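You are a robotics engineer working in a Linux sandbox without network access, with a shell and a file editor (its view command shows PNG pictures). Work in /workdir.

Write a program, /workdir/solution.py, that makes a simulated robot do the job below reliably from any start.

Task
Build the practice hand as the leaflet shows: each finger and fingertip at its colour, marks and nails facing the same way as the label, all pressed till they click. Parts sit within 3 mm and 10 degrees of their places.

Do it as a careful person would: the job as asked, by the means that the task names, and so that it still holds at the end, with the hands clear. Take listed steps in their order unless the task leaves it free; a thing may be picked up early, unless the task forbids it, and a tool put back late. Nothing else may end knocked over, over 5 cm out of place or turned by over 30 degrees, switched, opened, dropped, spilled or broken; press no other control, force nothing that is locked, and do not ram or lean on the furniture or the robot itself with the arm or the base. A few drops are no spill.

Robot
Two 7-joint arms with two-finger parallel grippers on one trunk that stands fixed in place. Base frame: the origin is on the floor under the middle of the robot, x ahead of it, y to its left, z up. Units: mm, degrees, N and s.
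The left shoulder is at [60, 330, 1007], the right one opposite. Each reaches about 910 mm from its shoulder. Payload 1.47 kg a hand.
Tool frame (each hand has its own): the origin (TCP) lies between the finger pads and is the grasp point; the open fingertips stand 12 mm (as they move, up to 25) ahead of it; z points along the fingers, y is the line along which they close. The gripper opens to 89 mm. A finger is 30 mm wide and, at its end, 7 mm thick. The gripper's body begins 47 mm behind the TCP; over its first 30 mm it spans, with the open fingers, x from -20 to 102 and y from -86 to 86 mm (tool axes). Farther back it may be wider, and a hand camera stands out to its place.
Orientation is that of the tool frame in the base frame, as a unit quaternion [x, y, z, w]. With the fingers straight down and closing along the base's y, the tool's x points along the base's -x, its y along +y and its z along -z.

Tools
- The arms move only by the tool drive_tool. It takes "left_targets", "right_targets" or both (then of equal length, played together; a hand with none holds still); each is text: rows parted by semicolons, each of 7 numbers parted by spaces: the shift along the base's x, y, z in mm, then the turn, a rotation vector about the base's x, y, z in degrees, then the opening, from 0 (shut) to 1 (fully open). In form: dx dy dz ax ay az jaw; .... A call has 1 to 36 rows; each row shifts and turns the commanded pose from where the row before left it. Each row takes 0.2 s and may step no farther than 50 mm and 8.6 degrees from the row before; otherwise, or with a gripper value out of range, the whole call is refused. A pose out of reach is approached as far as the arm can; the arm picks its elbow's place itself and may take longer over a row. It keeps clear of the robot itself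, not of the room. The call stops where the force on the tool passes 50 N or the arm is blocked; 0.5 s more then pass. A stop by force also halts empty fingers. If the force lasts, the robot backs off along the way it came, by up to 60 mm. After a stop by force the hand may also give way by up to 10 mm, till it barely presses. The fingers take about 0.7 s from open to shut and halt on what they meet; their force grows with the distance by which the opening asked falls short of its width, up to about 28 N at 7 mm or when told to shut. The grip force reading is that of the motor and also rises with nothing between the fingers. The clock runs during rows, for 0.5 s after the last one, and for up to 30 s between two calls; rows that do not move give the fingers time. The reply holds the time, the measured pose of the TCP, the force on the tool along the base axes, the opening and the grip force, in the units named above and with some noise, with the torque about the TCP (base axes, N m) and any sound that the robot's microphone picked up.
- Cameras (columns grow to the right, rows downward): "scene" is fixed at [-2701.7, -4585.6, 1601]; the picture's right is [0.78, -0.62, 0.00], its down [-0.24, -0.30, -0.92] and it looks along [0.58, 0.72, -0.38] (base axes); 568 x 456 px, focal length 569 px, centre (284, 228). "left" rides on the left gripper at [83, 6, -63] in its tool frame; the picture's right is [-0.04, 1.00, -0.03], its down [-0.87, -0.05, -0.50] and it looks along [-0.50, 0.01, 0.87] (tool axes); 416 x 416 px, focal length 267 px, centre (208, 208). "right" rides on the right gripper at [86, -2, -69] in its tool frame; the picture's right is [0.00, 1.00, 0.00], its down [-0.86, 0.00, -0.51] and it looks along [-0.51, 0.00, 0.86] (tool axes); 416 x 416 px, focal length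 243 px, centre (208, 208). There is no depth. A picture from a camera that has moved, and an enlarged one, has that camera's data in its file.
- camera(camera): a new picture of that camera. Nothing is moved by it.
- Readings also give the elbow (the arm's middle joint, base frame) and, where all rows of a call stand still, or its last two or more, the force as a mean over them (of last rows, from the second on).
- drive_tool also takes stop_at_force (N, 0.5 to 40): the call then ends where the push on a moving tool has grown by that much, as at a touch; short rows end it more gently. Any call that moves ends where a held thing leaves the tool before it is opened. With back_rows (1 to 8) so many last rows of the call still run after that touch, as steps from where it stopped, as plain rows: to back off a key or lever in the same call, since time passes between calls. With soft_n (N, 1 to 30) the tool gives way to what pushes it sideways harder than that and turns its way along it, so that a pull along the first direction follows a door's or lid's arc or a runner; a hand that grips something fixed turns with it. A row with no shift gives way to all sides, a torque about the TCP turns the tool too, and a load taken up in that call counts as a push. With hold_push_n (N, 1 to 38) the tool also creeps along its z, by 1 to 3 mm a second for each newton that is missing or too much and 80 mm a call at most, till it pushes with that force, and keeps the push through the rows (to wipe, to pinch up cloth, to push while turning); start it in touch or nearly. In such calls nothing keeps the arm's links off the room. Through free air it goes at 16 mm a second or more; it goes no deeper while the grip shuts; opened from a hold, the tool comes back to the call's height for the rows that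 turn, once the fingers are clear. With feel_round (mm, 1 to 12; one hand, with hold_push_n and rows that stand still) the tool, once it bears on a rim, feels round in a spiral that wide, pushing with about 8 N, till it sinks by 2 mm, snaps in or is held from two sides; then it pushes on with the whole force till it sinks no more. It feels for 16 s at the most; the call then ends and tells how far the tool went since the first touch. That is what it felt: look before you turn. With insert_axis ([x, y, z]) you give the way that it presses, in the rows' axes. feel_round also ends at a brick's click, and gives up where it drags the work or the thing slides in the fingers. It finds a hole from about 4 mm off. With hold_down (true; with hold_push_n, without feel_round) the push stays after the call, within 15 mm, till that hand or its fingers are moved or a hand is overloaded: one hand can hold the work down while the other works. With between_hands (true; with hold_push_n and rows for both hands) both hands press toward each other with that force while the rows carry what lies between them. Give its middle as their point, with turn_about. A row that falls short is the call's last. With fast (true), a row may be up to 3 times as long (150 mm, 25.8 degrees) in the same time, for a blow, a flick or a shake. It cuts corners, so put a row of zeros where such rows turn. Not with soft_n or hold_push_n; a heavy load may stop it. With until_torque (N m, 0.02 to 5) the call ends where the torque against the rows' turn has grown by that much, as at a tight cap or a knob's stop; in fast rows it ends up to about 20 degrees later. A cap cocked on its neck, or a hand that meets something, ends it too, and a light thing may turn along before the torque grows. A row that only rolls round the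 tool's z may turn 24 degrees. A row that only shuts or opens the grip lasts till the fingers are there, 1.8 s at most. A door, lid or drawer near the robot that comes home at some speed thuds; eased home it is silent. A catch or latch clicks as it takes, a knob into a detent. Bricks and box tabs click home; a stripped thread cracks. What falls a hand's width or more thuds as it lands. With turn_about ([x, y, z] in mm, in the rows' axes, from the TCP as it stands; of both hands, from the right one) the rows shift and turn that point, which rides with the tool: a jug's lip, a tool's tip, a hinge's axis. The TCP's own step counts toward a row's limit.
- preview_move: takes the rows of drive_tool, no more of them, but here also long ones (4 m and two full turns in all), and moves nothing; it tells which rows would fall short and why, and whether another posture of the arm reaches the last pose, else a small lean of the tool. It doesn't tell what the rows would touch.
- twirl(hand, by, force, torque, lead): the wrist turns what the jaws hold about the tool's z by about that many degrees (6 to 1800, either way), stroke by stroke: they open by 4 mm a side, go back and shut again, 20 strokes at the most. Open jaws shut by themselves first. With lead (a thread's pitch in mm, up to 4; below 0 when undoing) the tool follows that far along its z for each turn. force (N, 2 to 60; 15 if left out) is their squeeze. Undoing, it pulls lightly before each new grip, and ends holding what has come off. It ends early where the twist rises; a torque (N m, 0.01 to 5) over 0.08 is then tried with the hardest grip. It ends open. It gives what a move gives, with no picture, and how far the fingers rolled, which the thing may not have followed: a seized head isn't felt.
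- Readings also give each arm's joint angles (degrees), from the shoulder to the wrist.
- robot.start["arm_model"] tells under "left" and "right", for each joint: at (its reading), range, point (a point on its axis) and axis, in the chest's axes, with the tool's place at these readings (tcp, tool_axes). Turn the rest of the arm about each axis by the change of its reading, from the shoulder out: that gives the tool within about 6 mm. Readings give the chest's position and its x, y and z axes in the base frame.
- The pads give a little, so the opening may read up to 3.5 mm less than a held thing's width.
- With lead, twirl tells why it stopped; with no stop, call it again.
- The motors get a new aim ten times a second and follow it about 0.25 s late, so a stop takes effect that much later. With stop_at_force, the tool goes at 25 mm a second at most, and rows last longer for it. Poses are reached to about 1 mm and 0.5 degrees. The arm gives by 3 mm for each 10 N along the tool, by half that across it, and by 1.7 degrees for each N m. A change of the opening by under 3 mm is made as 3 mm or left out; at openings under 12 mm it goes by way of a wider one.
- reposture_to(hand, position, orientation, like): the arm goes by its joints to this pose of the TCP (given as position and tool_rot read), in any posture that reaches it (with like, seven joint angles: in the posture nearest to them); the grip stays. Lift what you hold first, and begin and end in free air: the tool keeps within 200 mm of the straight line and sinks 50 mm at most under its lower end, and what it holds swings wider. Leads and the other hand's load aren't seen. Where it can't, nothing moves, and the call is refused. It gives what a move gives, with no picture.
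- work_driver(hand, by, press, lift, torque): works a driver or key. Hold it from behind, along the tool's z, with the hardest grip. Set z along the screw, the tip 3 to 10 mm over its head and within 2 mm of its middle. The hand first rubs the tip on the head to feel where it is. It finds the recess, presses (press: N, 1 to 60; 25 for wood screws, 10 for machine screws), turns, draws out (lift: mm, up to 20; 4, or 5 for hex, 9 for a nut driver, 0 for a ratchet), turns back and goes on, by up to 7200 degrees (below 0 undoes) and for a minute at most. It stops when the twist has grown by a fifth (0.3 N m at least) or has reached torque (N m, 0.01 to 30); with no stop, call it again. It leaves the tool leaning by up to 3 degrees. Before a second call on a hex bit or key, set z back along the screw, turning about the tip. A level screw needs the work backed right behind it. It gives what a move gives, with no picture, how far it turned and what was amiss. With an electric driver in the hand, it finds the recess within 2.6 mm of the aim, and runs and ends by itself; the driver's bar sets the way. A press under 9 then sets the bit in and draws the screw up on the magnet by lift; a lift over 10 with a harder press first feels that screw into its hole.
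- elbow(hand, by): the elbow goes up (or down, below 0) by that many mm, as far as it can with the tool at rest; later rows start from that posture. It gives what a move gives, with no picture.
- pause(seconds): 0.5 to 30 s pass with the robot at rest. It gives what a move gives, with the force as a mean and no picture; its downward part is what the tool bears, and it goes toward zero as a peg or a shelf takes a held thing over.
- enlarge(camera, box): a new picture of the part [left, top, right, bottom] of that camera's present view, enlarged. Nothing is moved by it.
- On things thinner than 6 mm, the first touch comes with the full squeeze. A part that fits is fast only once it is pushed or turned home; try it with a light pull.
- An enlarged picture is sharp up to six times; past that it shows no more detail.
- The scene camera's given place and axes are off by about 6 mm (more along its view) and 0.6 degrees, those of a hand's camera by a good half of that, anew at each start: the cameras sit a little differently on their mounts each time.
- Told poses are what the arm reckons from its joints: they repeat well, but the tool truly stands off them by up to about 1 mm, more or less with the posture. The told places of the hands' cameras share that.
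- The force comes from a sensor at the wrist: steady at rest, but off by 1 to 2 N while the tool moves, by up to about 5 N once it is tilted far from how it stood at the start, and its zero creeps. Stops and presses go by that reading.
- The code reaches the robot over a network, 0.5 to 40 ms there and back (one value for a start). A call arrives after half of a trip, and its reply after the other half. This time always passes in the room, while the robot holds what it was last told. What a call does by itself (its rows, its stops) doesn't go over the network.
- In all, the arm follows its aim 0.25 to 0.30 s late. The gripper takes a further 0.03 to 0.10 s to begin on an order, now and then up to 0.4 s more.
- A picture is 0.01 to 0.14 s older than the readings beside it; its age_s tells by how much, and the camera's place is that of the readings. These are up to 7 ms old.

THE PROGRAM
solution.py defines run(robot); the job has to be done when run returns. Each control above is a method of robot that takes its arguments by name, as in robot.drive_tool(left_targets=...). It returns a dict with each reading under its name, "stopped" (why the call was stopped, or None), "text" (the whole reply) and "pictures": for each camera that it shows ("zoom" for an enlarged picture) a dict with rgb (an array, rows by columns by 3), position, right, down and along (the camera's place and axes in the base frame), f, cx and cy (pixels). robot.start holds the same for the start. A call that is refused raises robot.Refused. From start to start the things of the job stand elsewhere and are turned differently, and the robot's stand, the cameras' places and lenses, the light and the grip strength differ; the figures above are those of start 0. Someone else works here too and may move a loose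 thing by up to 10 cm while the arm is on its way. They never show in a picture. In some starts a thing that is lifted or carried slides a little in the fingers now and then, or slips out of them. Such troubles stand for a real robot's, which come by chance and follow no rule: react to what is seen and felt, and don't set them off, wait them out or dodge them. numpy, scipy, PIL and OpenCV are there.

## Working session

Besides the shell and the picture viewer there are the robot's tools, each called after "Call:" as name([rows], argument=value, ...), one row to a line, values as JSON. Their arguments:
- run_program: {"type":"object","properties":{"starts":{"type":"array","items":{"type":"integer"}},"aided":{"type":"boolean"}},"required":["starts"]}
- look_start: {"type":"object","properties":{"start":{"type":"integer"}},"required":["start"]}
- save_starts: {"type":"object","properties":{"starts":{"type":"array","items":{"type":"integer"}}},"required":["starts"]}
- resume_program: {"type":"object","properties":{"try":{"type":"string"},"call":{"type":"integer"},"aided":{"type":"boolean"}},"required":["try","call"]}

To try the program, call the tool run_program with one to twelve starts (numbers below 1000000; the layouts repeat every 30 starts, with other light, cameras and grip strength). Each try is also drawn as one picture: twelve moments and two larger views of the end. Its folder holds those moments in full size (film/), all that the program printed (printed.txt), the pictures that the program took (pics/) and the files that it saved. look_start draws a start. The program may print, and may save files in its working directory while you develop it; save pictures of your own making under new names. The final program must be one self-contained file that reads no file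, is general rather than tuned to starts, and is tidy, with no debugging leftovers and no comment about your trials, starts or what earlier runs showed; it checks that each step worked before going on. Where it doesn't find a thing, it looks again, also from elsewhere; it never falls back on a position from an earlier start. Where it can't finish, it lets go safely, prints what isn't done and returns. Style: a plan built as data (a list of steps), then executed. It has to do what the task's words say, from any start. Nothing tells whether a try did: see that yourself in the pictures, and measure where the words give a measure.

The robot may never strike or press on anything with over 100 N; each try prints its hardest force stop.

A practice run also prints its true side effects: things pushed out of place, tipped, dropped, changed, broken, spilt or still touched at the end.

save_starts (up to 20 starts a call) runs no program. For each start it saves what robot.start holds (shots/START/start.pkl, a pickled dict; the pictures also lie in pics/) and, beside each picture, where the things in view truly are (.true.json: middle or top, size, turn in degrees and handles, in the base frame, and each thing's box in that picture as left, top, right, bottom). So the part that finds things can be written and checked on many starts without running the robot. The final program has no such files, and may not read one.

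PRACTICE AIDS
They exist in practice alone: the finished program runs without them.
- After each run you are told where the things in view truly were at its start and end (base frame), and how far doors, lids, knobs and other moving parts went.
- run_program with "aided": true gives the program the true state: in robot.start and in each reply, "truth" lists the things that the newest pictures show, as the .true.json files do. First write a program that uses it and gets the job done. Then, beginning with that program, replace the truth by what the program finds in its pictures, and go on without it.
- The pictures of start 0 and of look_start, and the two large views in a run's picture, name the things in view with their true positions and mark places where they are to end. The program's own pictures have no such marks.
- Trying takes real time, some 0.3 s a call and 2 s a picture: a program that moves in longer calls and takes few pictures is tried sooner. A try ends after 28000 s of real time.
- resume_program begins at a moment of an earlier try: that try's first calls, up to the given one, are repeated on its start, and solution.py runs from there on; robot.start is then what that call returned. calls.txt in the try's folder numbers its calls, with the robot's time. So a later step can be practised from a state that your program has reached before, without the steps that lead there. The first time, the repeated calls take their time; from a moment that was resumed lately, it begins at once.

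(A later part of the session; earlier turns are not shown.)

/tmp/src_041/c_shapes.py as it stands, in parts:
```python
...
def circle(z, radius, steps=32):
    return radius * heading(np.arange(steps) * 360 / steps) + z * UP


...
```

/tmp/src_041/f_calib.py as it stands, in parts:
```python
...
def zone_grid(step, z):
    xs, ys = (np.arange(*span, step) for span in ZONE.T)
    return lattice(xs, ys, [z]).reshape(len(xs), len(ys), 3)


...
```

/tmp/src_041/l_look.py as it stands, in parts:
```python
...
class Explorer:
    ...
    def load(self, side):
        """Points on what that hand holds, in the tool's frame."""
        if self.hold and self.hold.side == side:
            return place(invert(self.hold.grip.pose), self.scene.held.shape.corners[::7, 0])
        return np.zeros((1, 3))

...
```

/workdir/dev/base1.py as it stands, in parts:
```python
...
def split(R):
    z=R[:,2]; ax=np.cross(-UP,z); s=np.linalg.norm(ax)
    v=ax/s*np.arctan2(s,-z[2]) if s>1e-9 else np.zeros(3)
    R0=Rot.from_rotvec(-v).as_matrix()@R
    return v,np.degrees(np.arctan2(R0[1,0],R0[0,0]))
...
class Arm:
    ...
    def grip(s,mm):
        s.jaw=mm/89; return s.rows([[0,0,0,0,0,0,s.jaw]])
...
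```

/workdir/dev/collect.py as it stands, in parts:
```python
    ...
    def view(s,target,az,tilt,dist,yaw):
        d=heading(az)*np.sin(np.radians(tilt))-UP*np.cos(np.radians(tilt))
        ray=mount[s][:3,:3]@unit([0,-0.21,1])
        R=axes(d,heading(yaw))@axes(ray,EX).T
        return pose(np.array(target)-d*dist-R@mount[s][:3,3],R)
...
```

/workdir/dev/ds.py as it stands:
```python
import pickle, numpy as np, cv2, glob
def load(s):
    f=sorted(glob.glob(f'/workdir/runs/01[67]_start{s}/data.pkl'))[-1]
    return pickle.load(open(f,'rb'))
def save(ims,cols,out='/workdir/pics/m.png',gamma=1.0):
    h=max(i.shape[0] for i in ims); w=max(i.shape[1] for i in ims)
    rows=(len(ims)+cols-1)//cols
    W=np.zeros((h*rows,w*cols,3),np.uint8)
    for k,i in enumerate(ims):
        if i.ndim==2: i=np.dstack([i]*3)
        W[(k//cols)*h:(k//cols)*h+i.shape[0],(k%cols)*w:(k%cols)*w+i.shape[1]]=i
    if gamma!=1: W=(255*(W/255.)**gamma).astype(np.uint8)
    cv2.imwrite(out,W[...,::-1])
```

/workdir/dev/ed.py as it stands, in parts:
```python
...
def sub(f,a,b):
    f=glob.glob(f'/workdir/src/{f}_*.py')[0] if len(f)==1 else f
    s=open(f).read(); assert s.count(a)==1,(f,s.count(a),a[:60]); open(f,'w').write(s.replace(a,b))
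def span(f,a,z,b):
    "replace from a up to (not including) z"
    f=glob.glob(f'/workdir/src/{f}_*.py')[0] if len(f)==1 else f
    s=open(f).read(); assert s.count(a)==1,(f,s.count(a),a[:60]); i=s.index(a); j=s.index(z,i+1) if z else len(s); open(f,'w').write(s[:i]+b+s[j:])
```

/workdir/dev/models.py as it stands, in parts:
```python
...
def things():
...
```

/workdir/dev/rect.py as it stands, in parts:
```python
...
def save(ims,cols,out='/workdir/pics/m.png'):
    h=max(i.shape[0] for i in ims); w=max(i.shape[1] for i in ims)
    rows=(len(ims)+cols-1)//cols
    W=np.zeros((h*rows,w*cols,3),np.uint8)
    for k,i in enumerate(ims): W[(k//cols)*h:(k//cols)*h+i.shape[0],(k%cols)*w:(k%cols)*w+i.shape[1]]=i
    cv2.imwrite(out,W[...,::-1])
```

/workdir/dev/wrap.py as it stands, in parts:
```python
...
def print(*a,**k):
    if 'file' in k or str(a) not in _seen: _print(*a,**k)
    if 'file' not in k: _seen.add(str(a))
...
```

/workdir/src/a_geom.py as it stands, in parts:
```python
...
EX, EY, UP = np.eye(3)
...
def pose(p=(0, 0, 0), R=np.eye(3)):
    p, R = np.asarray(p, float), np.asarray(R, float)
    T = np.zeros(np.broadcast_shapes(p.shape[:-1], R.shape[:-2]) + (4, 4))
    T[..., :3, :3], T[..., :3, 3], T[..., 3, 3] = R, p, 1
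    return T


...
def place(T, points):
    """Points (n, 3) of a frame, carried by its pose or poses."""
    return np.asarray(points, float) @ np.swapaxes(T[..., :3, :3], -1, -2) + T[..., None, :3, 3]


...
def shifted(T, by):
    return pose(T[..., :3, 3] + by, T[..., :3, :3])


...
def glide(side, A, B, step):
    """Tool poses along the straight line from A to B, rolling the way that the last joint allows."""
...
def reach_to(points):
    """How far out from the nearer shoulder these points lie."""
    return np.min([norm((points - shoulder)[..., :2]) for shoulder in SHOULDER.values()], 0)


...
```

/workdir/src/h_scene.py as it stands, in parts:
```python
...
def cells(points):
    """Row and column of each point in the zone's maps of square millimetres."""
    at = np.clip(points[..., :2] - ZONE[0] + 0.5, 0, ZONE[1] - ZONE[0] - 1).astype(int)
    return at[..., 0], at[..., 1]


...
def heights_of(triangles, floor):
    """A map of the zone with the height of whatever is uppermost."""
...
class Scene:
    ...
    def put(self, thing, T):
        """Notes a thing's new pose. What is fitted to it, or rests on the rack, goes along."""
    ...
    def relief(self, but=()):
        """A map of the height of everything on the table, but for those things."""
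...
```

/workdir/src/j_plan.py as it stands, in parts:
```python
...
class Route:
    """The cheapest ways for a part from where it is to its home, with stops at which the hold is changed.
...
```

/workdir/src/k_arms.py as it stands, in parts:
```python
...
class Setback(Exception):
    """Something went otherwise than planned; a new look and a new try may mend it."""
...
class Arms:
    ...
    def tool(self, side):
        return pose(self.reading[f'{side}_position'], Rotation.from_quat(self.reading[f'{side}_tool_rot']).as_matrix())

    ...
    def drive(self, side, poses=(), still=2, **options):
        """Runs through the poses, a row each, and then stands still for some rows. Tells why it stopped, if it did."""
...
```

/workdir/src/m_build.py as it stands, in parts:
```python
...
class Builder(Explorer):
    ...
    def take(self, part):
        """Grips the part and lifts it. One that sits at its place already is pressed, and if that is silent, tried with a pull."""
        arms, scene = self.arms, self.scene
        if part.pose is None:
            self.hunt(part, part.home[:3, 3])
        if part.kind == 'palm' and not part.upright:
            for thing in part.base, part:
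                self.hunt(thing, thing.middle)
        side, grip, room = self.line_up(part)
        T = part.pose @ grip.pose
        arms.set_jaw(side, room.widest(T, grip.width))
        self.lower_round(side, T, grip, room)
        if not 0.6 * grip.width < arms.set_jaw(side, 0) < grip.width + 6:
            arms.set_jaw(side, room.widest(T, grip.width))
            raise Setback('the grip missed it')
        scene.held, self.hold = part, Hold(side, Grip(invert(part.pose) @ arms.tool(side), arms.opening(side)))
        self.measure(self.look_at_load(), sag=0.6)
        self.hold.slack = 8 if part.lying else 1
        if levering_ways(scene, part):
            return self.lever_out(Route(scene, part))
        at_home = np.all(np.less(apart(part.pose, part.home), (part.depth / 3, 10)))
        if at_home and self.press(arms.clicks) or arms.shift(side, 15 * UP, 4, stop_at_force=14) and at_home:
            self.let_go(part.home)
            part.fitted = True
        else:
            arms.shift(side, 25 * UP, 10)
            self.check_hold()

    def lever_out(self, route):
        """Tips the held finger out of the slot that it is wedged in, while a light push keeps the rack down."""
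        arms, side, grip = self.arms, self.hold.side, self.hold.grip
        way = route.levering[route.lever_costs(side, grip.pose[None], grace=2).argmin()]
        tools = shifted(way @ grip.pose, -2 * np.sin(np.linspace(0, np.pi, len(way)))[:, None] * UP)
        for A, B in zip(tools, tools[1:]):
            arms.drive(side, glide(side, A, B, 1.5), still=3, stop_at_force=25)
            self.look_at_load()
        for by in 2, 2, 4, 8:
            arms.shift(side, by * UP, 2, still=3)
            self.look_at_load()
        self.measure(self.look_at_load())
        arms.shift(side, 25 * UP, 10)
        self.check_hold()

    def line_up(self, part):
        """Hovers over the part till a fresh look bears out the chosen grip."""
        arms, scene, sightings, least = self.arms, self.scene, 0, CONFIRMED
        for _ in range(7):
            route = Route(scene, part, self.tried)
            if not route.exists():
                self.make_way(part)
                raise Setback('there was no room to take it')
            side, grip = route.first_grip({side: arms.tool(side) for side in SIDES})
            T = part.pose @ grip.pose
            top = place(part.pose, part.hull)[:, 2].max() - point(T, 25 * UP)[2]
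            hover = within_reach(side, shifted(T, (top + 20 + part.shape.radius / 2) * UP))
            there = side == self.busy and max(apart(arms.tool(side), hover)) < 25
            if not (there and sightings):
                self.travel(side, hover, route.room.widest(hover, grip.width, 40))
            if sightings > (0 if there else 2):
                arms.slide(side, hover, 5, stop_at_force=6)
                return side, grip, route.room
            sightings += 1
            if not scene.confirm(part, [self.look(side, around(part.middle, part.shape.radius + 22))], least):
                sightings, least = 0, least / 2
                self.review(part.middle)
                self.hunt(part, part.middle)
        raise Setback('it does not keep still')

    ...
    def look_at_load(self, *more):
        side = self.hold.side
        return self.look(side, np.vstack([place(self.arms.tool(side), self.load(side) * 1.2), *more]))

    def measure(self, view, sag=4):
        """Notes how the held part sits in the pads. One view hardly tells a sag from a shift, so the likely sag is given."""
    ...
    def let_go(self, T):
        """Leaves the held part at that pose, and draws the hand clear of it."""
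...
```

```bash
cd /workdir && cat src/k_arms.py src/l_look.py; cat dev/gen.py; cat dev/ed.py
```

```text
# ---------------------------------------------------------------- driving the arms

MOST_ROWS = 36
DOWNWARD = [0, 0, -1]


class Setback(Exception):
    """Something went otherwise than planned; a new look and a new try may mend it."""


class Lost(Exception):
    """The job cannot go on."""


class Arms:
    """The robot's controls, in terms of poses."""

    def __init__(self, robot):
        self.robot, self.reading = robot, robot.start
        self.jaw = {side: self.opening(side) for side in SIDES}
        self.lens = {side: View(robot.start['pictures'][side]) for side in SIDES}
        self.mount = {side: invert(self.tool(side)) @ self.lens[side].told for side in SIDES}
        self.correction = dict.fromkeys(SIDES, np.eye(4))
        self.aim = {side: self.tool(side) for side in SIDES}
        self.clicks, self.knocks, self.pushing = 0, 0, False

    def tool(self, side):
        return pose(self.reading[f'{side}_position'], Rotation.from_quat(self.reading[f'{side}_tool_rot']).as_matrix())

    def opening(self, side):
        return self.reading[f'{side}_opening']

    def lift_force(self, side):
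        return -self.reading[f'{side}_wrist_force'][2]

    def commanded(self, side):
        """The pose from which the next rows count. The tool comes to rest a little off it."""
        aim, tool = self.aim[side], self.tool(side)
        return halfway(aim, tool) if max(apart(aim, tool)) < 1.3 else tool

    def drive(self, side, poses=(), still=2, **options):
        """Runs through the poses, a row each, and then stands still for some rows. Tells why it stopped, if it did."""
        poses = list(poses)
        poses += [poses[-1] if poses else self.commanded(side)] * still
        while poses:
            track = np.array([self.commanded(side)] + poses)
            turns = rotvec(track[1:, :3, :3] @ track[:-1, :3, :3].swapaxes(1, 2))
            rows = np.column_stack([np.diff(track[:, :3, 3], axis=0), turns])
            parts = np.maximum(norm(rows[:, :3]) / 49, norm(turns) / 8.5).astype(int) + 1
            if parts.max() > 3:
                return 'off its way'
            count = np.searchsorted(parts.cumsum(), MOST_ROWS, 'right')
            rows = np.repeat((rows / parts[:, None])[:count], parts[:count], 0)
            text = ';'.join(' '.join(f'{value:.3f}' for value in (*row, self.jaw[side] / FULL_OPENING)) for row in rows)
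            self.reading = self.robot.drive_tool(**{f'{side}_targets': text}, **options)
            self.aim[side], self.pushing = track[count], 'hold_push_n' in options
            self.clicks += any('heard' in line and 'snap' in line for line in self.reading['text'].splitlines())
            self.knocks += any(word in str(self.reading['stopped']) for word in ('its limit', 'blocked'))
            if self.reading['stopped'] or 'out of reach' in self.reading['text']:
                return self.reading['stopped'] or 'out of reach'
            del poses[:count]

    def bear_down(self, side, force, soft):
        """Pushes down with that force, giving way to any sideways push that is more than soft."""
        self.drive(side, still=13, hold_push_n=force, soft_n=soft, insert_axis=DOWNWARD)

    def slide(self, side, goal, step, **options):
        return self.drive(side, glide(side, self.tool(side), goal, step), **options)

    def shift(self, side, by, step, **options):
        return self.slide(side, shifted(self.tool(side), by), step, **options)

    def set_jaw(self, side, opening):
        # A push lasts beyond its call, and would throw the hand down as the pads let go.
        if self.pushing:
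            self.bear_down(side, 3, soft=2)
        self.jaw[side] = min(opening, FULL_OPENING)
        self.drive(side, still=3)
        return self.opening(side)

    def joints(self, side):
        return np.array(self.reading[f'{side}_joint angles'])

    def wound_up(self, side):
        """Whether the arm is far from its usual posture, or where it may flip into another one."""
        joints, usual = self.joints(side), posture(side, self.tool(side)).joints[0]
        return abs(usual - joints).max() > 45 or wrist_tipping(joints) or joints[3] < STRAIGHT_ELBOW

    def reposture(self, side, T, joints):
        """Takes the arm by its joints to that pose and posture. Tells whether it went."""
        with suppress(self.robot.Refused):
            self.reading = self.robot.reposture_to(hand=side, position=T[:3, 3].tolist(), like=joints.tolist(),
                                                   orientation=Rotation.from_matrix(T[:3, :3]).as_quat().tolist())
            return not self.reading['stopped']
        return False

    def aimed(self, side, target, distance, azimuth, tilt, yaw):
        """The tool's pose from which its camera has the target in the open part of its picture."""
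        sight = heading(azimuth) * np.sin(np.radians(tilt)) - UP * np.cos(np.radians(tilt))
        R = axes(sight, heading(yaw)) @ axes(self.mount[side][:3, :3] @ (0, -0.21, 1), EX).T
        return pose(target - sight * distance - R @ self.mount[side][:3, 3], R)

    def picture(self, side, points=None):
        """A view from that hand's camera, enlarged to these points if any are given."""
        lens = self.lens[side]
        lens.camera = self.tool(side) @ self.mount[side] @ self.correction[side]
        at = np.array([(0, 0), lens.size]) if points is None else np.clip(lens.project(points), 0, lens.size)
        half = int(np.clip(np.ptp(at, axis=0).max(), lens.size[0] / 6, lens.size[0]) / 2)
        middle = np.clip((at.min(0) + at.max(0)) / 2, half, lens.size - half).astype(int)
        reply = self.robot.enlarge(camera=side, box=np.append(middle - half, middle + half).tolist())
        picture = reply['pictures']['zoom']
        return View(picture, side, camera_pose(picture) @ invert(self.mount[side]), self.opening(side), self.correction[side])


# ---------------------------------------------------------------- getting about and looking

MOST_KNOCKS = 3
# The usual height of a table, to aim the first looks at. They measure the true one.
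ROUGH_TABLE = 760
PARKED = {side: pose((330, 420 * np.sign(SHOULDER[side][1]), 1120), TOOL_DOWN) for side in SIDES}
# Views over all that the arms reach: x and y looked at, distance, bearing and tilt of the look, yaw of the tool.
LOOKOUTS = {'left': [(660, 40, 440, -45, 18, 45), (620, 200, 440, -100, 12, -95),
                     (680, 330, 450, 60, 20, 0), (660, 400, 440, 0, 10, 70)],
            'right': [(660, -300, 350, 60, 18, 0), (680, -130, 350, -60, 18, 75),
                      (660, -20, 350, 45, 18, -60), (640, -220, 350, 0, 5, -30)]}


@dataclass
class Hold:
    """A part in a hand, how far it may have slid across its axis, and how often it has failed to go in."""
    side: str
    grip: Grip
    slack: float = 1
    misses: int = 0


def around(centre, radius):
    return centre + radius * unit(lattice(*[(-1, 0, 1)] * 3))


class Explorer:
    """Moves one arm at a time clear of everything, and keeps the scene up to date."""

    def __init__(self, robot):
        self.arms = Arms(robot)
        self.scene = self.hold = self.busy = self.goal = None
        self.white = {}

    def survey(self):
        """Looks over the table with both cameras, corrects their seats, and maps what is there."""
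        arms, views = self.arms, []
        for side in SIDES:
            arms.jaw[side] = FULL_OPENING
            arms.shift(side, (PARKED[side] - arms.tool(side))[2, 3] * UP, 40)
            arms.reposture(side, PARKED[side], posture(side, PARKED[side]).joints[0])
            arms.slide(side, PARKED[side], 40)
        for side in SIDES:
            own = []
            for x, y, *look in LOOKOUTS[side]:
                arms.slide(side, within_reach(side, arms.aimed(side, np.array([x, y, ROUGH_TABLE]), *look)), 40)
                own.append(arms.picture(side))
            arms.slide(side, PARKED[side], 40)
            self.white[side] = table_colour(own, ROUGH_TABLE)
            views += [classified(view, self.white[side], ROUGH_TABLE) for view in own]
        arms.correction, table = calibrate(views, ROUGH_TABLE)
        self.scene = Scene(table)
        self.scene.take_in(views)

    def load(self, side):
        """Points on what that hand holds, in the tool's frame."""
        if self.hold and self.hold.side == side:
            return place(invert(self.hold.grip.pose), self.scene.held.shape.corners[::7, 0])
        return np.zeros((1, 3))

    def bulk(self, side, opening=None):
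        """The openings between which the hand moves if it is to take on that one, and its load."""
        now = self.arms.opening(side)
        return sorted([now, now if opening is None else opening]), self.load(side)

    def past_edge(self, tools):
        """How far a held part would be, at each of these poses, beyond where the table catches it if it slips."""
        return bool(self.hold) * np.maximum(40 - self.scene.inland[cells(tools[:, :3, 3])], 0)

    def travel(self, side, goal, opening=None, room=None):
        """Takes the tool over everything to that pose, once the other arm is out of the way. The pads move only up there."""
        arms, room = self.arms, room or Room(self.scene.relief())
        if self.busy == OTHER[side]:
            self.travel(self.busy, PARKED[self.busy], room=room)
        self.busy = side
        self.goal = goal = within_reach(side, goal)
        if np.any(np.greater(apart(arms.tool(side), goal), (90, 15))):
            self.unwind(room)
        start, (openings, load) = arms.tool(side), self.bulk(side, opening)
        way, stopped = [start], None
        if norm((goal - start)[:2, 3]) > 10 or apart(start, goal)[1] > 10 or np.ptp(openings) > 3:
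            stops = [start, goal], [start, drawn_in(side, start), drawn_in(side, goal), goal]
            ways = [room.way(side, poses, openings, load) for poses in stops]
            way = max(ways, key=lambda way: min(posture(side, way).ease().min(), -3))
        over_start, over_goal = (shifted(end, (over - end)[2, 3] * UP) for end, over in ((start, way[0]), (goal, way[-1])))
        if over_start[2, 3] > start[2, 3] + 2:
            stopped = arms.slide(side, over_start, 20, still=0)
        if not stopped:
            if np.ptp(openings) > 3:
                arms.set_jaw(side, opening)
            across = [T for A, B in zip([way[0], *way], way) for T in glide(side, A, B, 30)]
            stopped = arms.drive(side, [*across, way[-1], *glide(side, over_goal, goal, 10)])
        if arms.knocks > MOST_KNOCKS:
            raise Lost('the arm keeps meeting things that the cameras did not show')
        self.check_hold()
        if stopped or max(apart(arms.tool(side), goal)) > 12:
            raise Setback(f'the {side} arm did not get there ({stopped})')

    def unwind(self, room):
        """Where the busy arm is wound up: takes it into its usual posture, by the first of some ways that is clear."""
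        arms, side = self.arms, self.busy
        if not arms.wound_up(side):
            return
        if (lack := 30 - room.spare(side, arms.tool(side)[None], *self.bulk(side))[0]) > 5:
            arms.shift(side, lack * UP, 15)
        share, joints = np.linspace(0, 1, 25)[1:, None], arms.joints(side)
        raised = shifted(drawn_in(side, arms.tool(side)), lattice([0], [0], (0, 80, 160, 260)))
        ways = [joints + share * (end - joints) + np.sin(np.pi * share) * bow * np.eye(7)[1]
                for bow, end in product((0, -15, 15, -30, 30), posture(side, within_reach(side, raised)).joints)]
        merits = [np.minimum(room.spare(side, tools, *self.bulk(side)), 20) - self.past_edge(tools) / 10
                  for tools in (tool_poses(side, way) for way in ways)]
        way = ways[np.sum(merits, 1).argmax()]
        legs = np.array([leg[-1] for leg in np.array_split(way, abs(way[-1] - joints).max() // 50 + 1)])
        for T, leg in zip(tool_poses(side, legs), legs):
            if not arms.reposture(side, T, leg):
                break

    def check_hold(self):
        if self.hold and self.arms.opening(self.hold.side) < self.hold.grip.width - 6:
            raise Setback(f'the {self.scene.held.name} is no longer in the grip')

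    def look(self, side, points):
        view = classified(self.arms.picture(side, points), self.white[side], self.scene.table)
        if self.hold:
            view.load = [replace(self.scene.held, pose=view.tool @ invert(self.hold.grip.pose))]
        return view

    def look_around(self, centre, radius, count, tilt=27):
        """Views of a place from several sides."""
        side = min(SIDES, key=lambda side: norm(centre - SHOULDER[side]) - 60 * (side == self.busy))
        if self.hold:
            side = self.hold.side
        azimuth, yaw, distance = lattice(range(0, 360, 20), range(0, 360, 20), (280, 360, 440)).T
        tools, room = self.arms.aimed(side, centre, distance[:, None], azimuth, tilt, yaw), Room(self.scene.relief())
        eyes = point(tools, self.arms.mount[side][:3, 3])
        sights = eyes[:, None] + (centre - eyes)[:, None] * np.linspace(0, 0.6, 25)[:, None]
        clear = np.min([posture(side, tools).ease(), room.headroom(tools, FULL_OPENING, FULL_OPENING, 11) - 25,
                        room.arm_headroom(side, tools), room.clearance(tools, self.load(side), 14) - 20], 0)
        if clear.max() < -15:
            raise Setback('there is no room to look there')
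        cost = 10 * np.maximum(-np.minimum(clear, room.above(sights, 14)), 0) + np.where(clear < -15, np.inf, 0)
        cost += 5 * self.past_edge(tools)
        cost, views = cost + norm(lean_and_yaw(tools)[0]) + distance / 3 + RANDOM.uniform(0, 8, len(tools)), []
        for _ in range(count):
            k = np.argmin(cost + abs(twist(side, tools) - twist(side, self.arms.tool(side))) / 5)
            self.travel(side, tools[k], None if self.hold else FULL_OPENING, room)
            views.append(self.look(side, around(centre, radius)))
            cost += 2 * np.maximum(100 - abs((azimuth - azimuth[k] + 180) % 360 - 180), 0)
        return views

    def review(self, centre):
        """Looks afresh at all that lies around a point."""
        scene, views = self.scene, self.look_around(centre, 170, 4)
        for thing in scene.known():
            if (thing.flat or not thing.fitted) and norm((thing.middle - centre)[:2]) < (170 if thing.flat else 90):
                scene.locate(scene.whole(thing), views, thing.middle)
        for view in views:
            scene.carve(view)

    def look_for(self, thing, centre):
        spot = np.append(centre[:2], self.scene.table)
        return self.scene.locate(thing, self.look_around(spot, 110 + thing.shape.radius, 3), spot)

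    def hunt(self, thing, centre):
        """Looks for a thing around a point, once more after a look at its neighbours, and then all over the table."""
        scene, centre = self.scene, np.append(centre[:2], self.scene.table)
        spots = zone_grid(150, scene.table).reshape(-1, 3)
        spots = sorted(spots[scene.at_hand(spots)], key=lambda spot: norm(spot - centre))
        for count, spot in enumerate([centre, centre, *spots]):
            with suppress(Setback):
                if count == 1:
                    self.review(centre)
                if self.look_for(thing, spot):
                    return
        raise Lost(f'the {thing.name} is nowhere to be seen')

    def find_parts(self):
        """Finds the big things that the survey missed, and then the small parts from close by."""
        scene = self.scene
        rack = scene.things['rack']
        for thing in rack, scene.things['stand'], scene.things['palm']:
            if thing.pose is None:
                self.hunt(thing, np.append(ZONE.mean(0), scene.table))
        views = [view for x in (-105, 105) for view in self.look_around(point(rack.pose, (x, 0, 0)), 155, 3)]
        parts = [thing for thing in scene.things.values() if thing.round]
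        for part in parts + parts:
            scene.find(part, views)
        scene.confirm(rack, views)
        for part in parts:
            if part.pose is None:
                with suppress(Lost):
                    self.hunt(part, rack.middle)
exec(open('/workdir/dev/lib.py').read())
BASE={}
for f in sorted(glob.glob('/workdir/runs/0[3-9]*/s_palm.pkl')):
    n=int(f.split('/')[-2][:3])
    if n>=36:
        st=pickle.load(open(f,'rb'))
        if 'litter' in st and all(T is not None for T,_ in st['things'].values()): BASE[int(f.split('start')[1].split('/')[0])%30]=st
KEYS=sorted(BASE)
def scatter(S,p,rng,where):
    p.pose=None; room=Room(S.relief()); skin=p.shape.corners[:,0]
    for _ in range(3000):
        R=p.rests[rng.integers(24)] if p.round else p.rests[rng.integers(1,3)]
        T=spun(rng.uniform(0,360),where())@pose(-R@p.shape.middle,R); T=shifted(T,-S.gap(p,T)*UP); m=point(T,p.shape.middle)
        if room.clearance(T,skin,1)>-.6 and S.inland[cells(m)]>(25 if p.round else 50) and abs(m[2]-S.ground(m[None])[0])<(11 if p.round else 27): p.pose=T; return
    raise ValueError
def layout(seed,wedge=.05):
    rng=np.random.default_rng(seed); st=BASE[KEYS[rng.integers(len(KEYS))]]; S=scene_of(st); th=S.things
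    d=np.array([min(rng.uniform(-30,60),700-th['rack'].pose[0,3]),rng.uniform(-60,60),0])//5*5
    S.clutter=ndimage.shift(S.clutter,d[:2]/5,order=0,mode='nearest'); S.litter=ndimage.shift(S.litter,d[:2],order=0)
    S.inland=S.inland-(S.inland[100,0]-S.inland[0,0])*d[0]/100-(S.inland[0,100]-S.inland[0,0])*d[1]/100
    for t in th.values(): t.pose=None if t.round else shifted(t.pose,d)
    th['stand'].pose=th['stand'].pose@spun(rng.uniform(0,360))
    o=BASE[KEYS[rng.integers(len(KEYS))]]['things']; b=th['palm board'].pose; p=th['palm']; old=p.pose
    rel=shifted(o['palm'][0],b[:3,3]-o['palm board'][0][:3,3]); room=Room(S.relief([p,th['palm board']]))
    if room.clearance(rel,p.shape.corners[:,0],3)>-2 and S.inland[cells(point(rel,p.shape.middle))]>45: p.pose=rel
    holes=dict(zip(('yellow','purple','pink','red','teal'),RACK_HOLES)); rack=th['rack'].pose; loose=[]
    for c,q in (('teal',1),('purple',1),('yellow',.3),('pink',.3),('red',.05)):
        if rng.random()<q: th[c+' finger'].pose=rack@spun(180*rng.integers(2)+90*(rng.random()<wedge),holes[c])
        else: loose.append(th[c+' finger'])
    for p in loose: scatter(S,p,rng,lambda: point(rack,(rng.normal(0,80),rng.normal(40,55),0)))
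    for c in COLOURS: scatter(S,th[c+' tip'],rng,lambda: point(rack,(rng.normal(0,80),rng.normal(-40,25),0)))
    return S,rng
class Sim(Builder):
    def __init__(s,S,rng): s.scene,s.rng,s.stand_drawn_by,s.tried,s.notes,s.hold=S,rng,np.zeros(3),[],[],None
    def review(s,*a): pass
    def hunt(s,*a): pass
    def push(s,k):
        t=k.thing; before=t.middle; T=shifted(t.pose,k.by); S=s.scene
        if not t.flat:
            room=Room(S.relief([t]+[o for o in S.known() if o.lying]))
            for _ in range(20):
                c=point(T,t.shape.middle); U=spun(s.rng.normal(0,12),c+s.rng.normal(0,3,3))@shifted(T,-c); U=shifted(U,-S.gap(t,U)*UP)
                if room.clearance(U,t.shape.corners[:,0],1)>-1: T=U; break
        S.put(t,T); s.notes.append('push %s %s'%(t.name,k.by[:2].round().astype(int))); return t.middle-before
    def put_aside(s,p,at):
        R=Route(s.scene,p,away_from=at); side,g=R.first_grip(PARKED); k,T=R.next_stop(side,g); p.pose=T; s.notes.append('aside %s %s'%(p.name,k))
def trial(seed,drop=.08,wedge=.05):
    S,rng=layout(seed,wedge); B=Sim(S,rng); t0=time.time(); B.draw_stand_near()
    for step in PLAN:
        if step[0]!='fit_part': continue
        p=S.things[step[1]]
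        if rng.random()<drop: scatter(S,p,rng,lambda: S.things['stand'].middle+rng.normal(0,60,3)); B.notes.append('DROP '+p.name)
        for n in range(9):
            if Route(S,p).exists(): break
            if n==0: first=pickle.dumps((S,B.stand_drawn_by,p.name)); B.notes.append('<%s>'%p.name)
            if n==8 or B.notes[-2:]==['-','-']:
                open(f'/tmp/fail_{seed}.pkl','wb').write(first); print(seed,'FAIL','WEDGED'*bool(levering_ways(S,p)),'%.0fs'%(time.time()-t0),B.notes,flush=True); return
            k=len(B.notes); B.make_way(p)
            if len(B.notes)==k: B.notes.append('-')
        p.pose,p.fitted=p.home,True
    B.put_stand_back()
    print(seed,'ok' if norm(B.stand_drawn_by)<46 else 'FAIL drawn','%.0fs'%(time.time()-t0),B.notes,flush=True)
if __name__=='__main__':
    for seed in eval(sys.argv[1]): trial(seed)
import glob
def sub(f,a,b):
    f=glob.glob(f'/workdir/src/{f}_*.py')[0] if len(f)==1 else f
    s=open(f).read(); assert s.count(a)==1,(f,s.count(a),a[:60]); open(f,'w').write(s.replace(a,b))
def span(f,a,z,b):
    "replace from a up to (not including) z"
    f=glob.glob(f'/workdir/src/{f}_*.py')[0] if len(f)==1 else f
    s=open(f).read(); assert s.count(a)==1,(f,s.count(a),a[:60]); i=s.index(a); j=s.index(z,i+1) if z else len(s); open(f,'w').write(s[:i]+b+s[j:])
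```

```bash
cd /workdir && ls runs | tail -20; grep -n "LEVER" runs/049_start58/log.txt | cut -c1-260 | head -40; cat dev/wrap.py; cat dev/lib.py
```

```text
041_start20
041_start21
041_start22
041_start23
041_start24
041_start25
041_start26
041_start27
041_start28
041_start29
042_start28
043_start28
044_start28
045_start28
046_start21
047_start20
049_start50
049_start52
049_start58
049_start59
63:  250 c87    LEVER F [-0.3, -0.1, 0.1] M [-0.04, -0.03, 0.0] 17.6 lean 10 [([726.0, -353.0, 814.0], 0), ([700.0, -249.0, 776.0], 0)]
65:  256 c89    LEVER F [0.0, 0.8, 0.3] M [-0.21, 0.11, -0.01] 17.6 lean 11 [([725.0, -360.0, 815.0], 8), ([702.0, -251.0, 776.0], 0)]
66:  259 c91    LEVER F [-0.4, 0.9, 2.4] M [-0.6, 0.16, 0.13] 17.9 lean 20 [([724.0, -368.0, 815.0], 19), ([702.0, -252.0, 781.0], 2)]
67:  262 c93    LEVER F [-3.1, 0.2, 7.8] M [-0.68, 0.22, 0.19] 17.9 lean 31 [([723.0, -375.0, 815.0], 30), ([702.0, -253.0, 786.0], 4)]
68:  265 c95    LEVER F [-5.9, -0.6, 14.3] M [-0.65, 0.13, 0.13] 18.4 lean 43 [([723.0, -382.0, 814.0], 42), ([704.0, -253.0, 790.0], 6)]
69:  268 c97    LEVER F [-4.2, -2.3, 18.1] M [-0.57, 0.0, 0.12] 18.4 lean 54 [([722.0, -386.0, 810.0], 54), ([705.0, -252.0, 786.0], 4)]
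70:  271 c99    LEVER F [2.4, -3.8, 11.5] M [0.36, -0.24, -0.18] 17.6 lean 67 [([722.0, -389.0, 801.0], 75), ([705.0, -250.0, 776.0], 0)]
71:  272 c101    LEVER F [1.2, -2.7, 9.4] M [0.32, -0.19, -0.13] 17.6 lean 67 [([721.0, -388.0, 802.0], 75), ([705.0, -250.0, 776.0], 0)]
72:  274 c103    LEVER F [1.5, -2.4, 6.9] M [0.23, -0.15, -0.1] 17.6 lean 67 [([721.0, -388.0, 802.0], 75), ([705.0, -250.0, 776.0], 0)]
73:  275 c105    LEVER F [1.6, -2.3, 2.6] M [0.08, -0.07, -0.06] 17.6 lean 67 [([719.0, -387.0, 802.0], 74), ([705.0, -250.0, 776.0], 0)]
74:  277 c107    LEVER F [-0.1, -0.4, -0.4] M [0.05, -0.02, -0.01] 17.6 lean 66 [([718.0, -385.0, 808.0], 74), ([705.0, -250.0, 776.0], 0)]
75:  277 c108    LEVER F [-0.1, -0.4, -0.4] M [0.05, -0.02, -0.01] 17.6 lean 66 [([718.0, -385.0, 808.0], 74), ([705.0, -250.0, 776.0], 0)]
81:  295 c116    LEVER F [-0.4, 0.3, -0.3] M [-0.03, -0.07, 0.02] 17.3 lean 13 [([641.0, -23.0, 957.0], 0), ([705.0, -250.0, 776.0], 0)]


# ================= DEV WRAPPER
import pickle, time, traceback, os, resource
_print=print; _seen=set()
def print(*a,**k):
    if 'file' in k or str(a) not in _seen: _print(*a,**k)
    if 'file' not in k: _seen.add(str(a))
np.set_printoptions(precision=1,suppress=True,linewidth=200)
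Arms.force=lambda s,side: np.array(s.reading[side+'_wrist_force'])
_L=open('log.txt','w'); _TR=open('trace.txt','w'); _B=[None]; _N=[0,0]
def log(*a): print('%5.0f c%d'%(_B[0].arms.reading['t'],_N[1]),*a,file=_L,flush=True)
def _p(T): return 'None' if T is None else '%s z%s yaw%.0f'%(T[:3,3],(T[:3,2]*100).round().astype(int),bearing(T[:3,0]))
def _d(A,B): D=invert(A)@B; return 'd%s r%s'%(D[:3,3],rotvec(D[:3,:3]))
def _wrap(cls,name,after=None,before=None):
    f=getattr(cls,name)
    def g(self,*a,**k):
        b=before(self,*a,**k) if before else None
        r=f(self,*a,**k)
        if after: after(self,r,b,*a,**k)
        return r
    g.__name__=name; setattr(cls,name,g)
class _Count:
    def __init__(s,r): s.r=r; s.start=r.start; s.Refused=r.Refused
    def __getattr__(s,n):
        def g(**k):
            try: r=getattr(s.r,n)(**k)
            except s.Refused as e: log('   REFUSED',n,str(e)[:200],np.round(k.get('like',0))); raise
            _N[1]+=1
            h=[l for l in r['text'].splitlines() if 'heard' in l or 'reach' in l]
            if h: log('   !',str(h)[:200])
            if n in('drive_tool','reposture_to'):
                sd='left' if 'left_targets' in k or k.get('hand')=='left' else 'right'
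                print(_N[1],n[:5],sd,r[sd+'_position'],np.round(r[sd+'_joint angles']).astype(int),r[sd+'_wrist_force'],r[sd+'_opening'],file=_TR,flush=True)
            if n=='reposture_to' and _N[1]>8: log('   REPOSTURE',np.round(k['like']).astype(int),'got',np.round(r[sd+'_joint angles']).astype(int),r[sd+'_position'],r['stopped'] or '')
            if n=='enlarge': _T.clear(); _T.update({t['name']:t for t in (r.get('truth') or []) if isinstance(t,dict) and 'name' in t})
            if n=='drive_tool' and r['stopped'] and k.get('stop_at_force')!=3.5: log('   STOP',k.get('stop_at_force'),r['stopped'][:150])
            return r
        return g
_T={}
_TN={'rack':'pink parts board','stand':'practice hand stand','palm':'plastic palm','red finger':'plastic thumb','yellow finger':'plastic index finger','teal finger':'plastic long finger','purple finger':'plastic ring finger','pink finger':'plastic little finger',**{c+' tip':c+' fingertip' for c in COLOURS}}
def _err(th,T):
    t=_T.get(_TN.get(th.name))
    try: return '' if t is None or T is None or th.kind=='stand' else 'err%s'%(point(T,th.shape.middle)-t['centre']).round().astype(int)
    except Exception: return ''
def _init(self,r,b,robot): _B[0]=self; self.arms.robot=_Count(robot)
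_wrap(Explorer,'__init__',_init)
def _state():
    B=_B[0]; S=B.scene
    return dict(table=S.table,things={n:(t.pose,t.fitted) for n,t in S.things.items()},held=S.held and S.held.name,hold=B.hold and (B.hold.side,B.hold.grip.pose,B.hold.grip.width),
        clutter=S.clutter.astype(np.int16),litter=cv2.imencode('.png',S.litter.astype(np.uint8))[1],inland=(S.inland[0,0],S.inland[100,0],S.inland[0,100]),white=B.white,correction=B.arms.correction,mount=B.arms.mount,busy=B.busy,call=_N[1],jaw=B.arms.jaw,
        lens={s:(v.f,v.centre) for s,v in B.arms.lens.items()})
def _pic(self,v,b,*a):
    _N[0]+=1; v.n=_N[0]
    d=dict(side=v.side,tool=v.tool,opening=v.opening,pic=dict(rgb=v.rgb,f=v.f,cx=v.centre[0]+.5,cy=v.centre[1]+.5,position=v.told[:3,3],along=v.told[:3,2],right=v.told[:3,0]))
    d['truth']=dict(_T)
    if _B[0].scene: d['state']=_state()
    pickle.dump(d,open('v%03d.pkl'%v.n,'wb'))
_wrap(Arms,'picture',_pic)
_wrap(Scene,'accept',lambda s,r,b,th,T,q,l: log('  see v%d'%_N[0],th.name,'%.2f'%q,'' if r else 'REJECTED',_d(b,T) if b is not None and T is not None else _p(T),_err(th,T)),lambda s,th,T,q,l: th.pose)
_wrap(Scene,'settle',lambda s,r,b,th,T,*a,**k: th is s.held and log('  inhand v%d %.2f'%(_N[0],r[1]),_d(T,r[0]),_err(th,r[0])))
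_wrap(Scene,'refine',lambda s,r,b,base,v: log('  refine',base.name,_d(b,base.pose)),lambda s,base,v: base.pose)
def _lean(T): return 'lean %.0f'%norm(lean_and_yaw(T)[0])
_wrap(Route,'first_grip',lambda s,r,b,*a: log(' grip',r[0],'w%.0f'%r[1].width,_lean(s.stops[0]@r[1].pose),'twist %.0f'%twist(r[0],s.stops[0]@r[1].pose),'padend',point(r[1].pose,25*UP),'total %.1f'%(s.take[0]+s.onward).min()))
_wrap(Route,'next_stop',lambda s,r,b,side,g,*a: log(' next',r[0],_p(r[1]),_lean(r[1]@g.pose),'twist %.0f'%twist(side,r[1]@g.pose),'cam','low' if (r[1]@g.pose)[2,0]<0 else 'high'))
_wrap(Builder,'feel_down',lambda s,r,b,side,T,**k: log('  feel',None if r is None else round(r,1),k,'off',(s.arms.tool(side)-T)[:3,3],'F',s.arms.force(side)))
_wrap(Arms,'set_jaw',lambda s,r,b,side,o: log('  jaw %.0f -> %.1f'%(o,r),'F',s.force(side)))
_wrap(Arms,'drive',lambda s,r,b,side,*a,**k: ('hold_push_n' in k or r and 'stop_at_force' not in k) and log('  push',k.get('hold_push_n'),r or '','moved',(s.tool(side)-b)[:3,3],'%.1fdeg'%apart(b,s.tool(side))[1],'F',s.force(side),'op',s.opening(side)),lambda s,side,*a,**k: s.tool(side))
_wrap(Explorer,'hunt',None,lambda s,th,c: log(' HUNT',th.name,c))
_wrap(Builder,'fit_part',lambda s,r,b,n: log('DONE',n),lambda s,n: (log('PART',n),pickle.dump(_state(),open('s_%s.pkl'%n.replace(' ','_'),'wb'))))
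_wrap(Builder,'push',lambda s,r,b,k: log(' PUSHED',k.thing.name,k.by,r))
_wrap(Setback,'__init__',lambda s,r,b,m: log('SETBACK',m))
_co=Builder.carry_out
def _co2(s,*a):
    try: return _co(s,*a)
    except Lost: raise
    except Exception: print(traceback.format_exc()[-900:]); raise
Builder.carry_out=_co2
_run=run
def run(robot):
    t=time.time()
    try: _run(robot)
    except Exception: print(traceback.format_exc()[-900:])
    print('real %.0fs cpu %.0fs %.0fMB'%(time.time()-t,time.process_time(),resource.getrusage(0).ru_maxrss/1e3))
def _lal(s,r,b,*a):
    if s.hold and levering_ways(s.scene,s.scene.held):
        sd=s.hold.side; R=s.arms.reading
        log('   LEVER F',R[sd+'_wrist_force'],'M',R[sd+'_torque'],R[sd+'_opening'],_lean(s.arms.tool(sd)),[(t['centre'],t['tilt']) for t in (_T.get(_TN[n]) for n in (s.scene.held.name,'rack')) if t])
_wrap(Builder,'look_at_load',_lal)
import glob, sys, pickle, time, os
sys.path.insert(0,'/workdir/dev')
_src=''.join(open(f).read() for f in sorted(glob.glob('/workdir/src/*.py')))
open(f'/tmp/cat_{os.getpid()}.py','w').write(_src)
exec(compile(_src,f'/tmp/cat_{os.getpid()}.py','exec'))
from ds import load, save
np.set_printoptions(precision=2,suppress=True,linewidth=170)
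STARTS=list(range(10))+list(range(40,50))
def mkviews(d):
    out=[]
    for p in d['pics']:
        v=View(p['pic'],p['side'],p['tool'],p['opening']); v.name=p['name']; out.append(v)
    return out
def prep(s,cal=True):
    d=load(s); V=mkviews(d); z=d['truth']['practice hand stand']['foot_top_z'][0]
    Z=[v for v in V if v.name!='start' and (v.name!='wide' or s>=10)]
    W={sd:table_colour([v for v in Z if v.side==sd and not v.name.startswith('close')],z) for sd in SIDES}
    W0={sd:table_colour([v for v in V if v.side==sd and v.name=='wide'],z) for sd in SIDES}
    if cal:
        c,z=pickle.load(open('/workdir/dev/cal.pkl','rb'))[s]
        for v in V: v.camera=v.told@c[v.side]
    for v in V[2:]: classified(v,(W if v in Z else W0)[v.side],z)
    return d['truth'],V[2:],z
PAL=np.array([(255,0,0),(255,220,0),(0,200,180),(150,0,255),(255,0,200),(255,255,200),(0,90,255),(0,200,0),(0,0,0),(0,0,0),(0,0,0),(70,70,70),(0,0,0)],float)
def shares(v): return (v.share/255@PAL[:v.share.shape[2]]).clip(0,255).astype(np.uint8)
def fingers(o): return boxes_shape(finger_boxes(o))
FAR=np.full((416,416),1e5)
def draw(view,items,scale=2,crop=None,gamma=0.75):
    im=cv2.resize((255*(view.rgb/255)**gamma).astype(np.uint8),None,fx=scale,fy=scale,interpolation=cv2.INTER_CUBIC); pts=[]
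    for sh,T in items:
        o=outline(view,sh,T,FAR,3000)
        for p in o.at: im[int((p[1]+.5)*scale),int((p[0]+.5)*scale)]=(0,255,0); 
        pts.append(o.at)
    if crop:
        pts=np.concatenate(pts)
        if len(pts)<5: return np.zeros((crop,crop,3),np.uint8)
        c=(pts.min(0)+pts.max(0))/2*scale; c=np.clip(c,crop/2,416*scale-crop/2).astype(int)-crop//2
        im=im[c[1]:c[1]+crop,c[0]:c[0]+crop]
    return im
TN={'leaflet':'practice hand leaflet','rack':'pink parts board','stand':'practice hand stand','palm':'plastic palm','palm board':'grey parts board','red finger':'plastic thumb','yellow finger':'plastic index finger','teal finger':'plastic long finger','purple finger':'plastic ring finger','pink finger':'plastic little finger',**{c+' tip':c+' fingertip' for c in COLOURS}}
TRUTHS=pickle.load(open('/workdir/dev/truths.pkl','rb'))
def truth(s): return TRUTHS[s%30 if s%30<10 else s%30+30]
def inst(s): return pickle.load(open(f'/workdir/dev/inst_{s%30 if s%30<10 else s%30+30}.pkl','rb'))
def wide(s):
    f=sorted(glob.glob(f'/workdir/runs/01[79]_start{s}/data.pkl'))[-1]
    V=[v for v in mkviews(pickle.load(open(f,'rb'))) if v.name=='wide']
    cf=f'/tmp/cal_{s}.pkl'
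    for sd in SIDES:
        own=[v for v in V if v.side==sd]; W=table_colour(own,760)
        for v in own: classified(v,W,760)
    if not os.path.exists(cf): r=calibrate(V,760); pickle.dump(r,open(cf,'wb'))
    c,z=pickle.load(open(cf,'rb'))
    for v in V: v.camera=v.told@c[v.side]
    return V,z
def show_relief(S):
    h=S.relief()-S.table
    im=cv2.applyColorMap((np.sqrt(h.clip(0,280)/280)*255).astype(np.uint8),cv2.COLORMAP_TURBO)[...,::-1].copy()
    im[abs(S.inland)<1.5]=255
    return cv2.resize(im[::-1,::-1],None,fx=.5,fy=.5,interpolation=cv2.INTER_AREA)
def rundir(r):
    return sorted(glob.glob(f'/workdir/runs/{r}*'))[-1] if '_' in r else sorted(glob.glob(f'/workdir/runs/*_start{r}'))[-1]
def scene_of(st):
    S=Scene(st['table'])
    for n,(T,f) in st['things'].items():
        if n in S.things: S.things[n].pose,S.things[n].fitted=T,f
    S.held=st['held'] and S.things[st['held']]; S.clutter=st['clutter'].astype(np.float32)
    if 'litter' in st: S.litter=cv2.imdecode(st['litter'],0).astype(np.float32)
    a,b,c=st['inland']; g=lattice(*map(range,(ZONE[1]-ZONE[0]).astype(int))).reshape(*(ZONE[1]-ZONE[0]).astype(int),2)
    S.inland=(a+g[...,0]*(b-a)/100+g[...,1]*(c-a)/100).astype(np.float32)
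    return S
def getv(r,n):
    d=pickle.load(open(f'{rundir(r)}/v{n:03d}.pkl','rb')); st=d.get('state')
    if st is None: st=pickle.load(open(f'{rundir(r)}/v009.pkl','rb'))['state']
    v=classified(View(d['pic'],d['side'],d['tool'],d['opening'],st['correction'][d['side']]),st['white'][d['side']],st['table']); v.n=n
    S=scene_of(st); v.st=st
    if st['hold']: v.load=[replace(S.held,pose=v.tool@invert(st['hold'][1]))]
    return v,S
def sheet_of(r,ns,cols=4,scale=1,over=True):
    ims=[]
    for n in ns:
        v,S=getv(r,n)
        im=draw(v,[(t.shape,t.pose) for t in S.known()+v.load if v.glimpses(t.middle,t.shape.radius)] if over else [],scale)
        cv2.putText(im,str(n),(4,18),0,.6,(255,255,0),2); ims.append(im)
    save(ims,cols)
def _d(A,B):
    D=invert(A)@B
    with np.printoptions(precision=1): return 'd%s r%s'%(D[:3,3],rotvec(D[:3,:3]))
```

```bash
cd /workdir && ls /tmp/fail_* /tmp/src_041 2>/dev/null; python3 - <<'E'
exec(open('dev/ed.py').read())
span('m','''        tools = shifted(way @ grip.pose, -2 * np.sin''','''    def line_up''','''        tools = shifted(way @ grip.pose, (8 * np.linspace(0, 1, len(way))**3 - 4)[:, None] * UP)
        arms.drive(side, [T for A, B in zip([arms.tool(side), *tools], tools) for T in glide(side, A, B, 1.5)], stop_at_force=35)
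        self.measure(view := self.look_at_load())
        if view.load[0].pose[2, 2] > 0.7:
            self.let_go(view.load[0].pose)
            raise Setback('it is still wedged in the rack')

''')
sub('m','''            return self.lever_out(Route(scene, part))
''','''            self.lever_out(Route(scene, part))
''')
sub('m','while a light push keeps','while a push keeps')
span('k','    def lift_force','    def commanded','')
E
cat > dev/fv.py <<'E'
exec(open('/workdir/dev/gen.py').read().split("if __name__")[0])
def top(S,p,half=230,extra=()):
    h=S.relief()-S.table
    im=cv2.applyColorMap((np.sqrt(h.clip(0,280)/280)*255).astype(np.uint8),cv2.COLORMAP_TURBO)[...,::-1].copy()
    im[abs(S.inland)<1]=255
    g=zone_grid(1,0); r=reach_to(g)
    for q in (600,700): im[abs(r-q)<.6]=(160,160,160)
    im[heights_of(place(p.pose,p.shape.corners),0)>0]=(255,255,255)
    for q in extra: cv2.circle(im,tuple(int(v) for v in cells(q)[::-1]),3,(255,0,0),-1)
    cv2.circle(im,tuple(int(v) for v in cells(p.pose[:3,3])[::-1]),3,(255,0,255),-1)
    i,j=cells(p.middle); im=np.pad(im,((half,half),(half,half),(0,0)))
    return cv2.resize(im[i:i+2*half,j:j+2*half][::-1,::-1],(416,416),interpolation=cv2.INTER_AREA)
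if __name__=='__main__':
    ims=[]
    for n in sys.argv[1:]:
        S,d,name=pickle.load(open(f'/tmp/fail_{n}.pkl','rb')); p=S.things[name]
        im=top(S,p); cv2.putText(im,f'{n} {name}',(4,18),0,.6,(255,255,0),2); ims.append(im)
        R=Route(S,p); print(n,name,p.middle,'reach',reach_to(p.middle).round(),'drawn',d,'take',np.isfinite(R.take[0]).sum(),'home',np.isfinite(R.put[1]).sum(),'rest',(R.rest<1000).sum(),len(R.rest))
    save(ims,4)
E
export OMP_NUM_THREADS=1; python3 dev/fv.py $(ls /tmp/fail_* | sed 's/.*_//;s/.pkl//')
```

```text
/tmp/fail_12.pkl
/tmp/fail_15.pkl
/tmp/fail_18.pkl
/tmp/fail_19.pkl
/tmp/fail_20.pkl
/tmp/fail_5.pkl

/tmp/src_041:
a_geom.py
b_views.py
c_shapes.py
c_things.py
d_render.py
e_fit.py
f_calib.py
g_find.py
h_scene.py
i_room.py
j_plan.py
k_arms.py
l_look.py
m_build.py
12 teal tip [ 649.15 -102.44  774.86] reach 632.0 drawn [-33.13 -13.52   0.  ] take 0 home 108 rest 119 158
15 palm [755.05 191.65 788.46] reach 709.0 drawn [0. 0. 0.] take 0 home 25 rest 8 15
18 red finger [ 675.08 -178.57  783.54] reach 633.0 drawn [-13.86  -8.     0.  ] take 7 home 0 rest 1 98
19 palm [822.24 197.78 787.51] reach 774.0 drawn [-30.07 -10.94   0.  ] take 0 home 26 rest 12 13
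20 palm [752.16 201.91 790.58] reach 704.0 drawn [0. 0. 0.] take 0 home 24 rest 56 62
5 purple finger [727.1   59.46 812.68] reach 720.0 drawn [29.86 53.13  0.  ] take 86 home 0 rest 1 12
```

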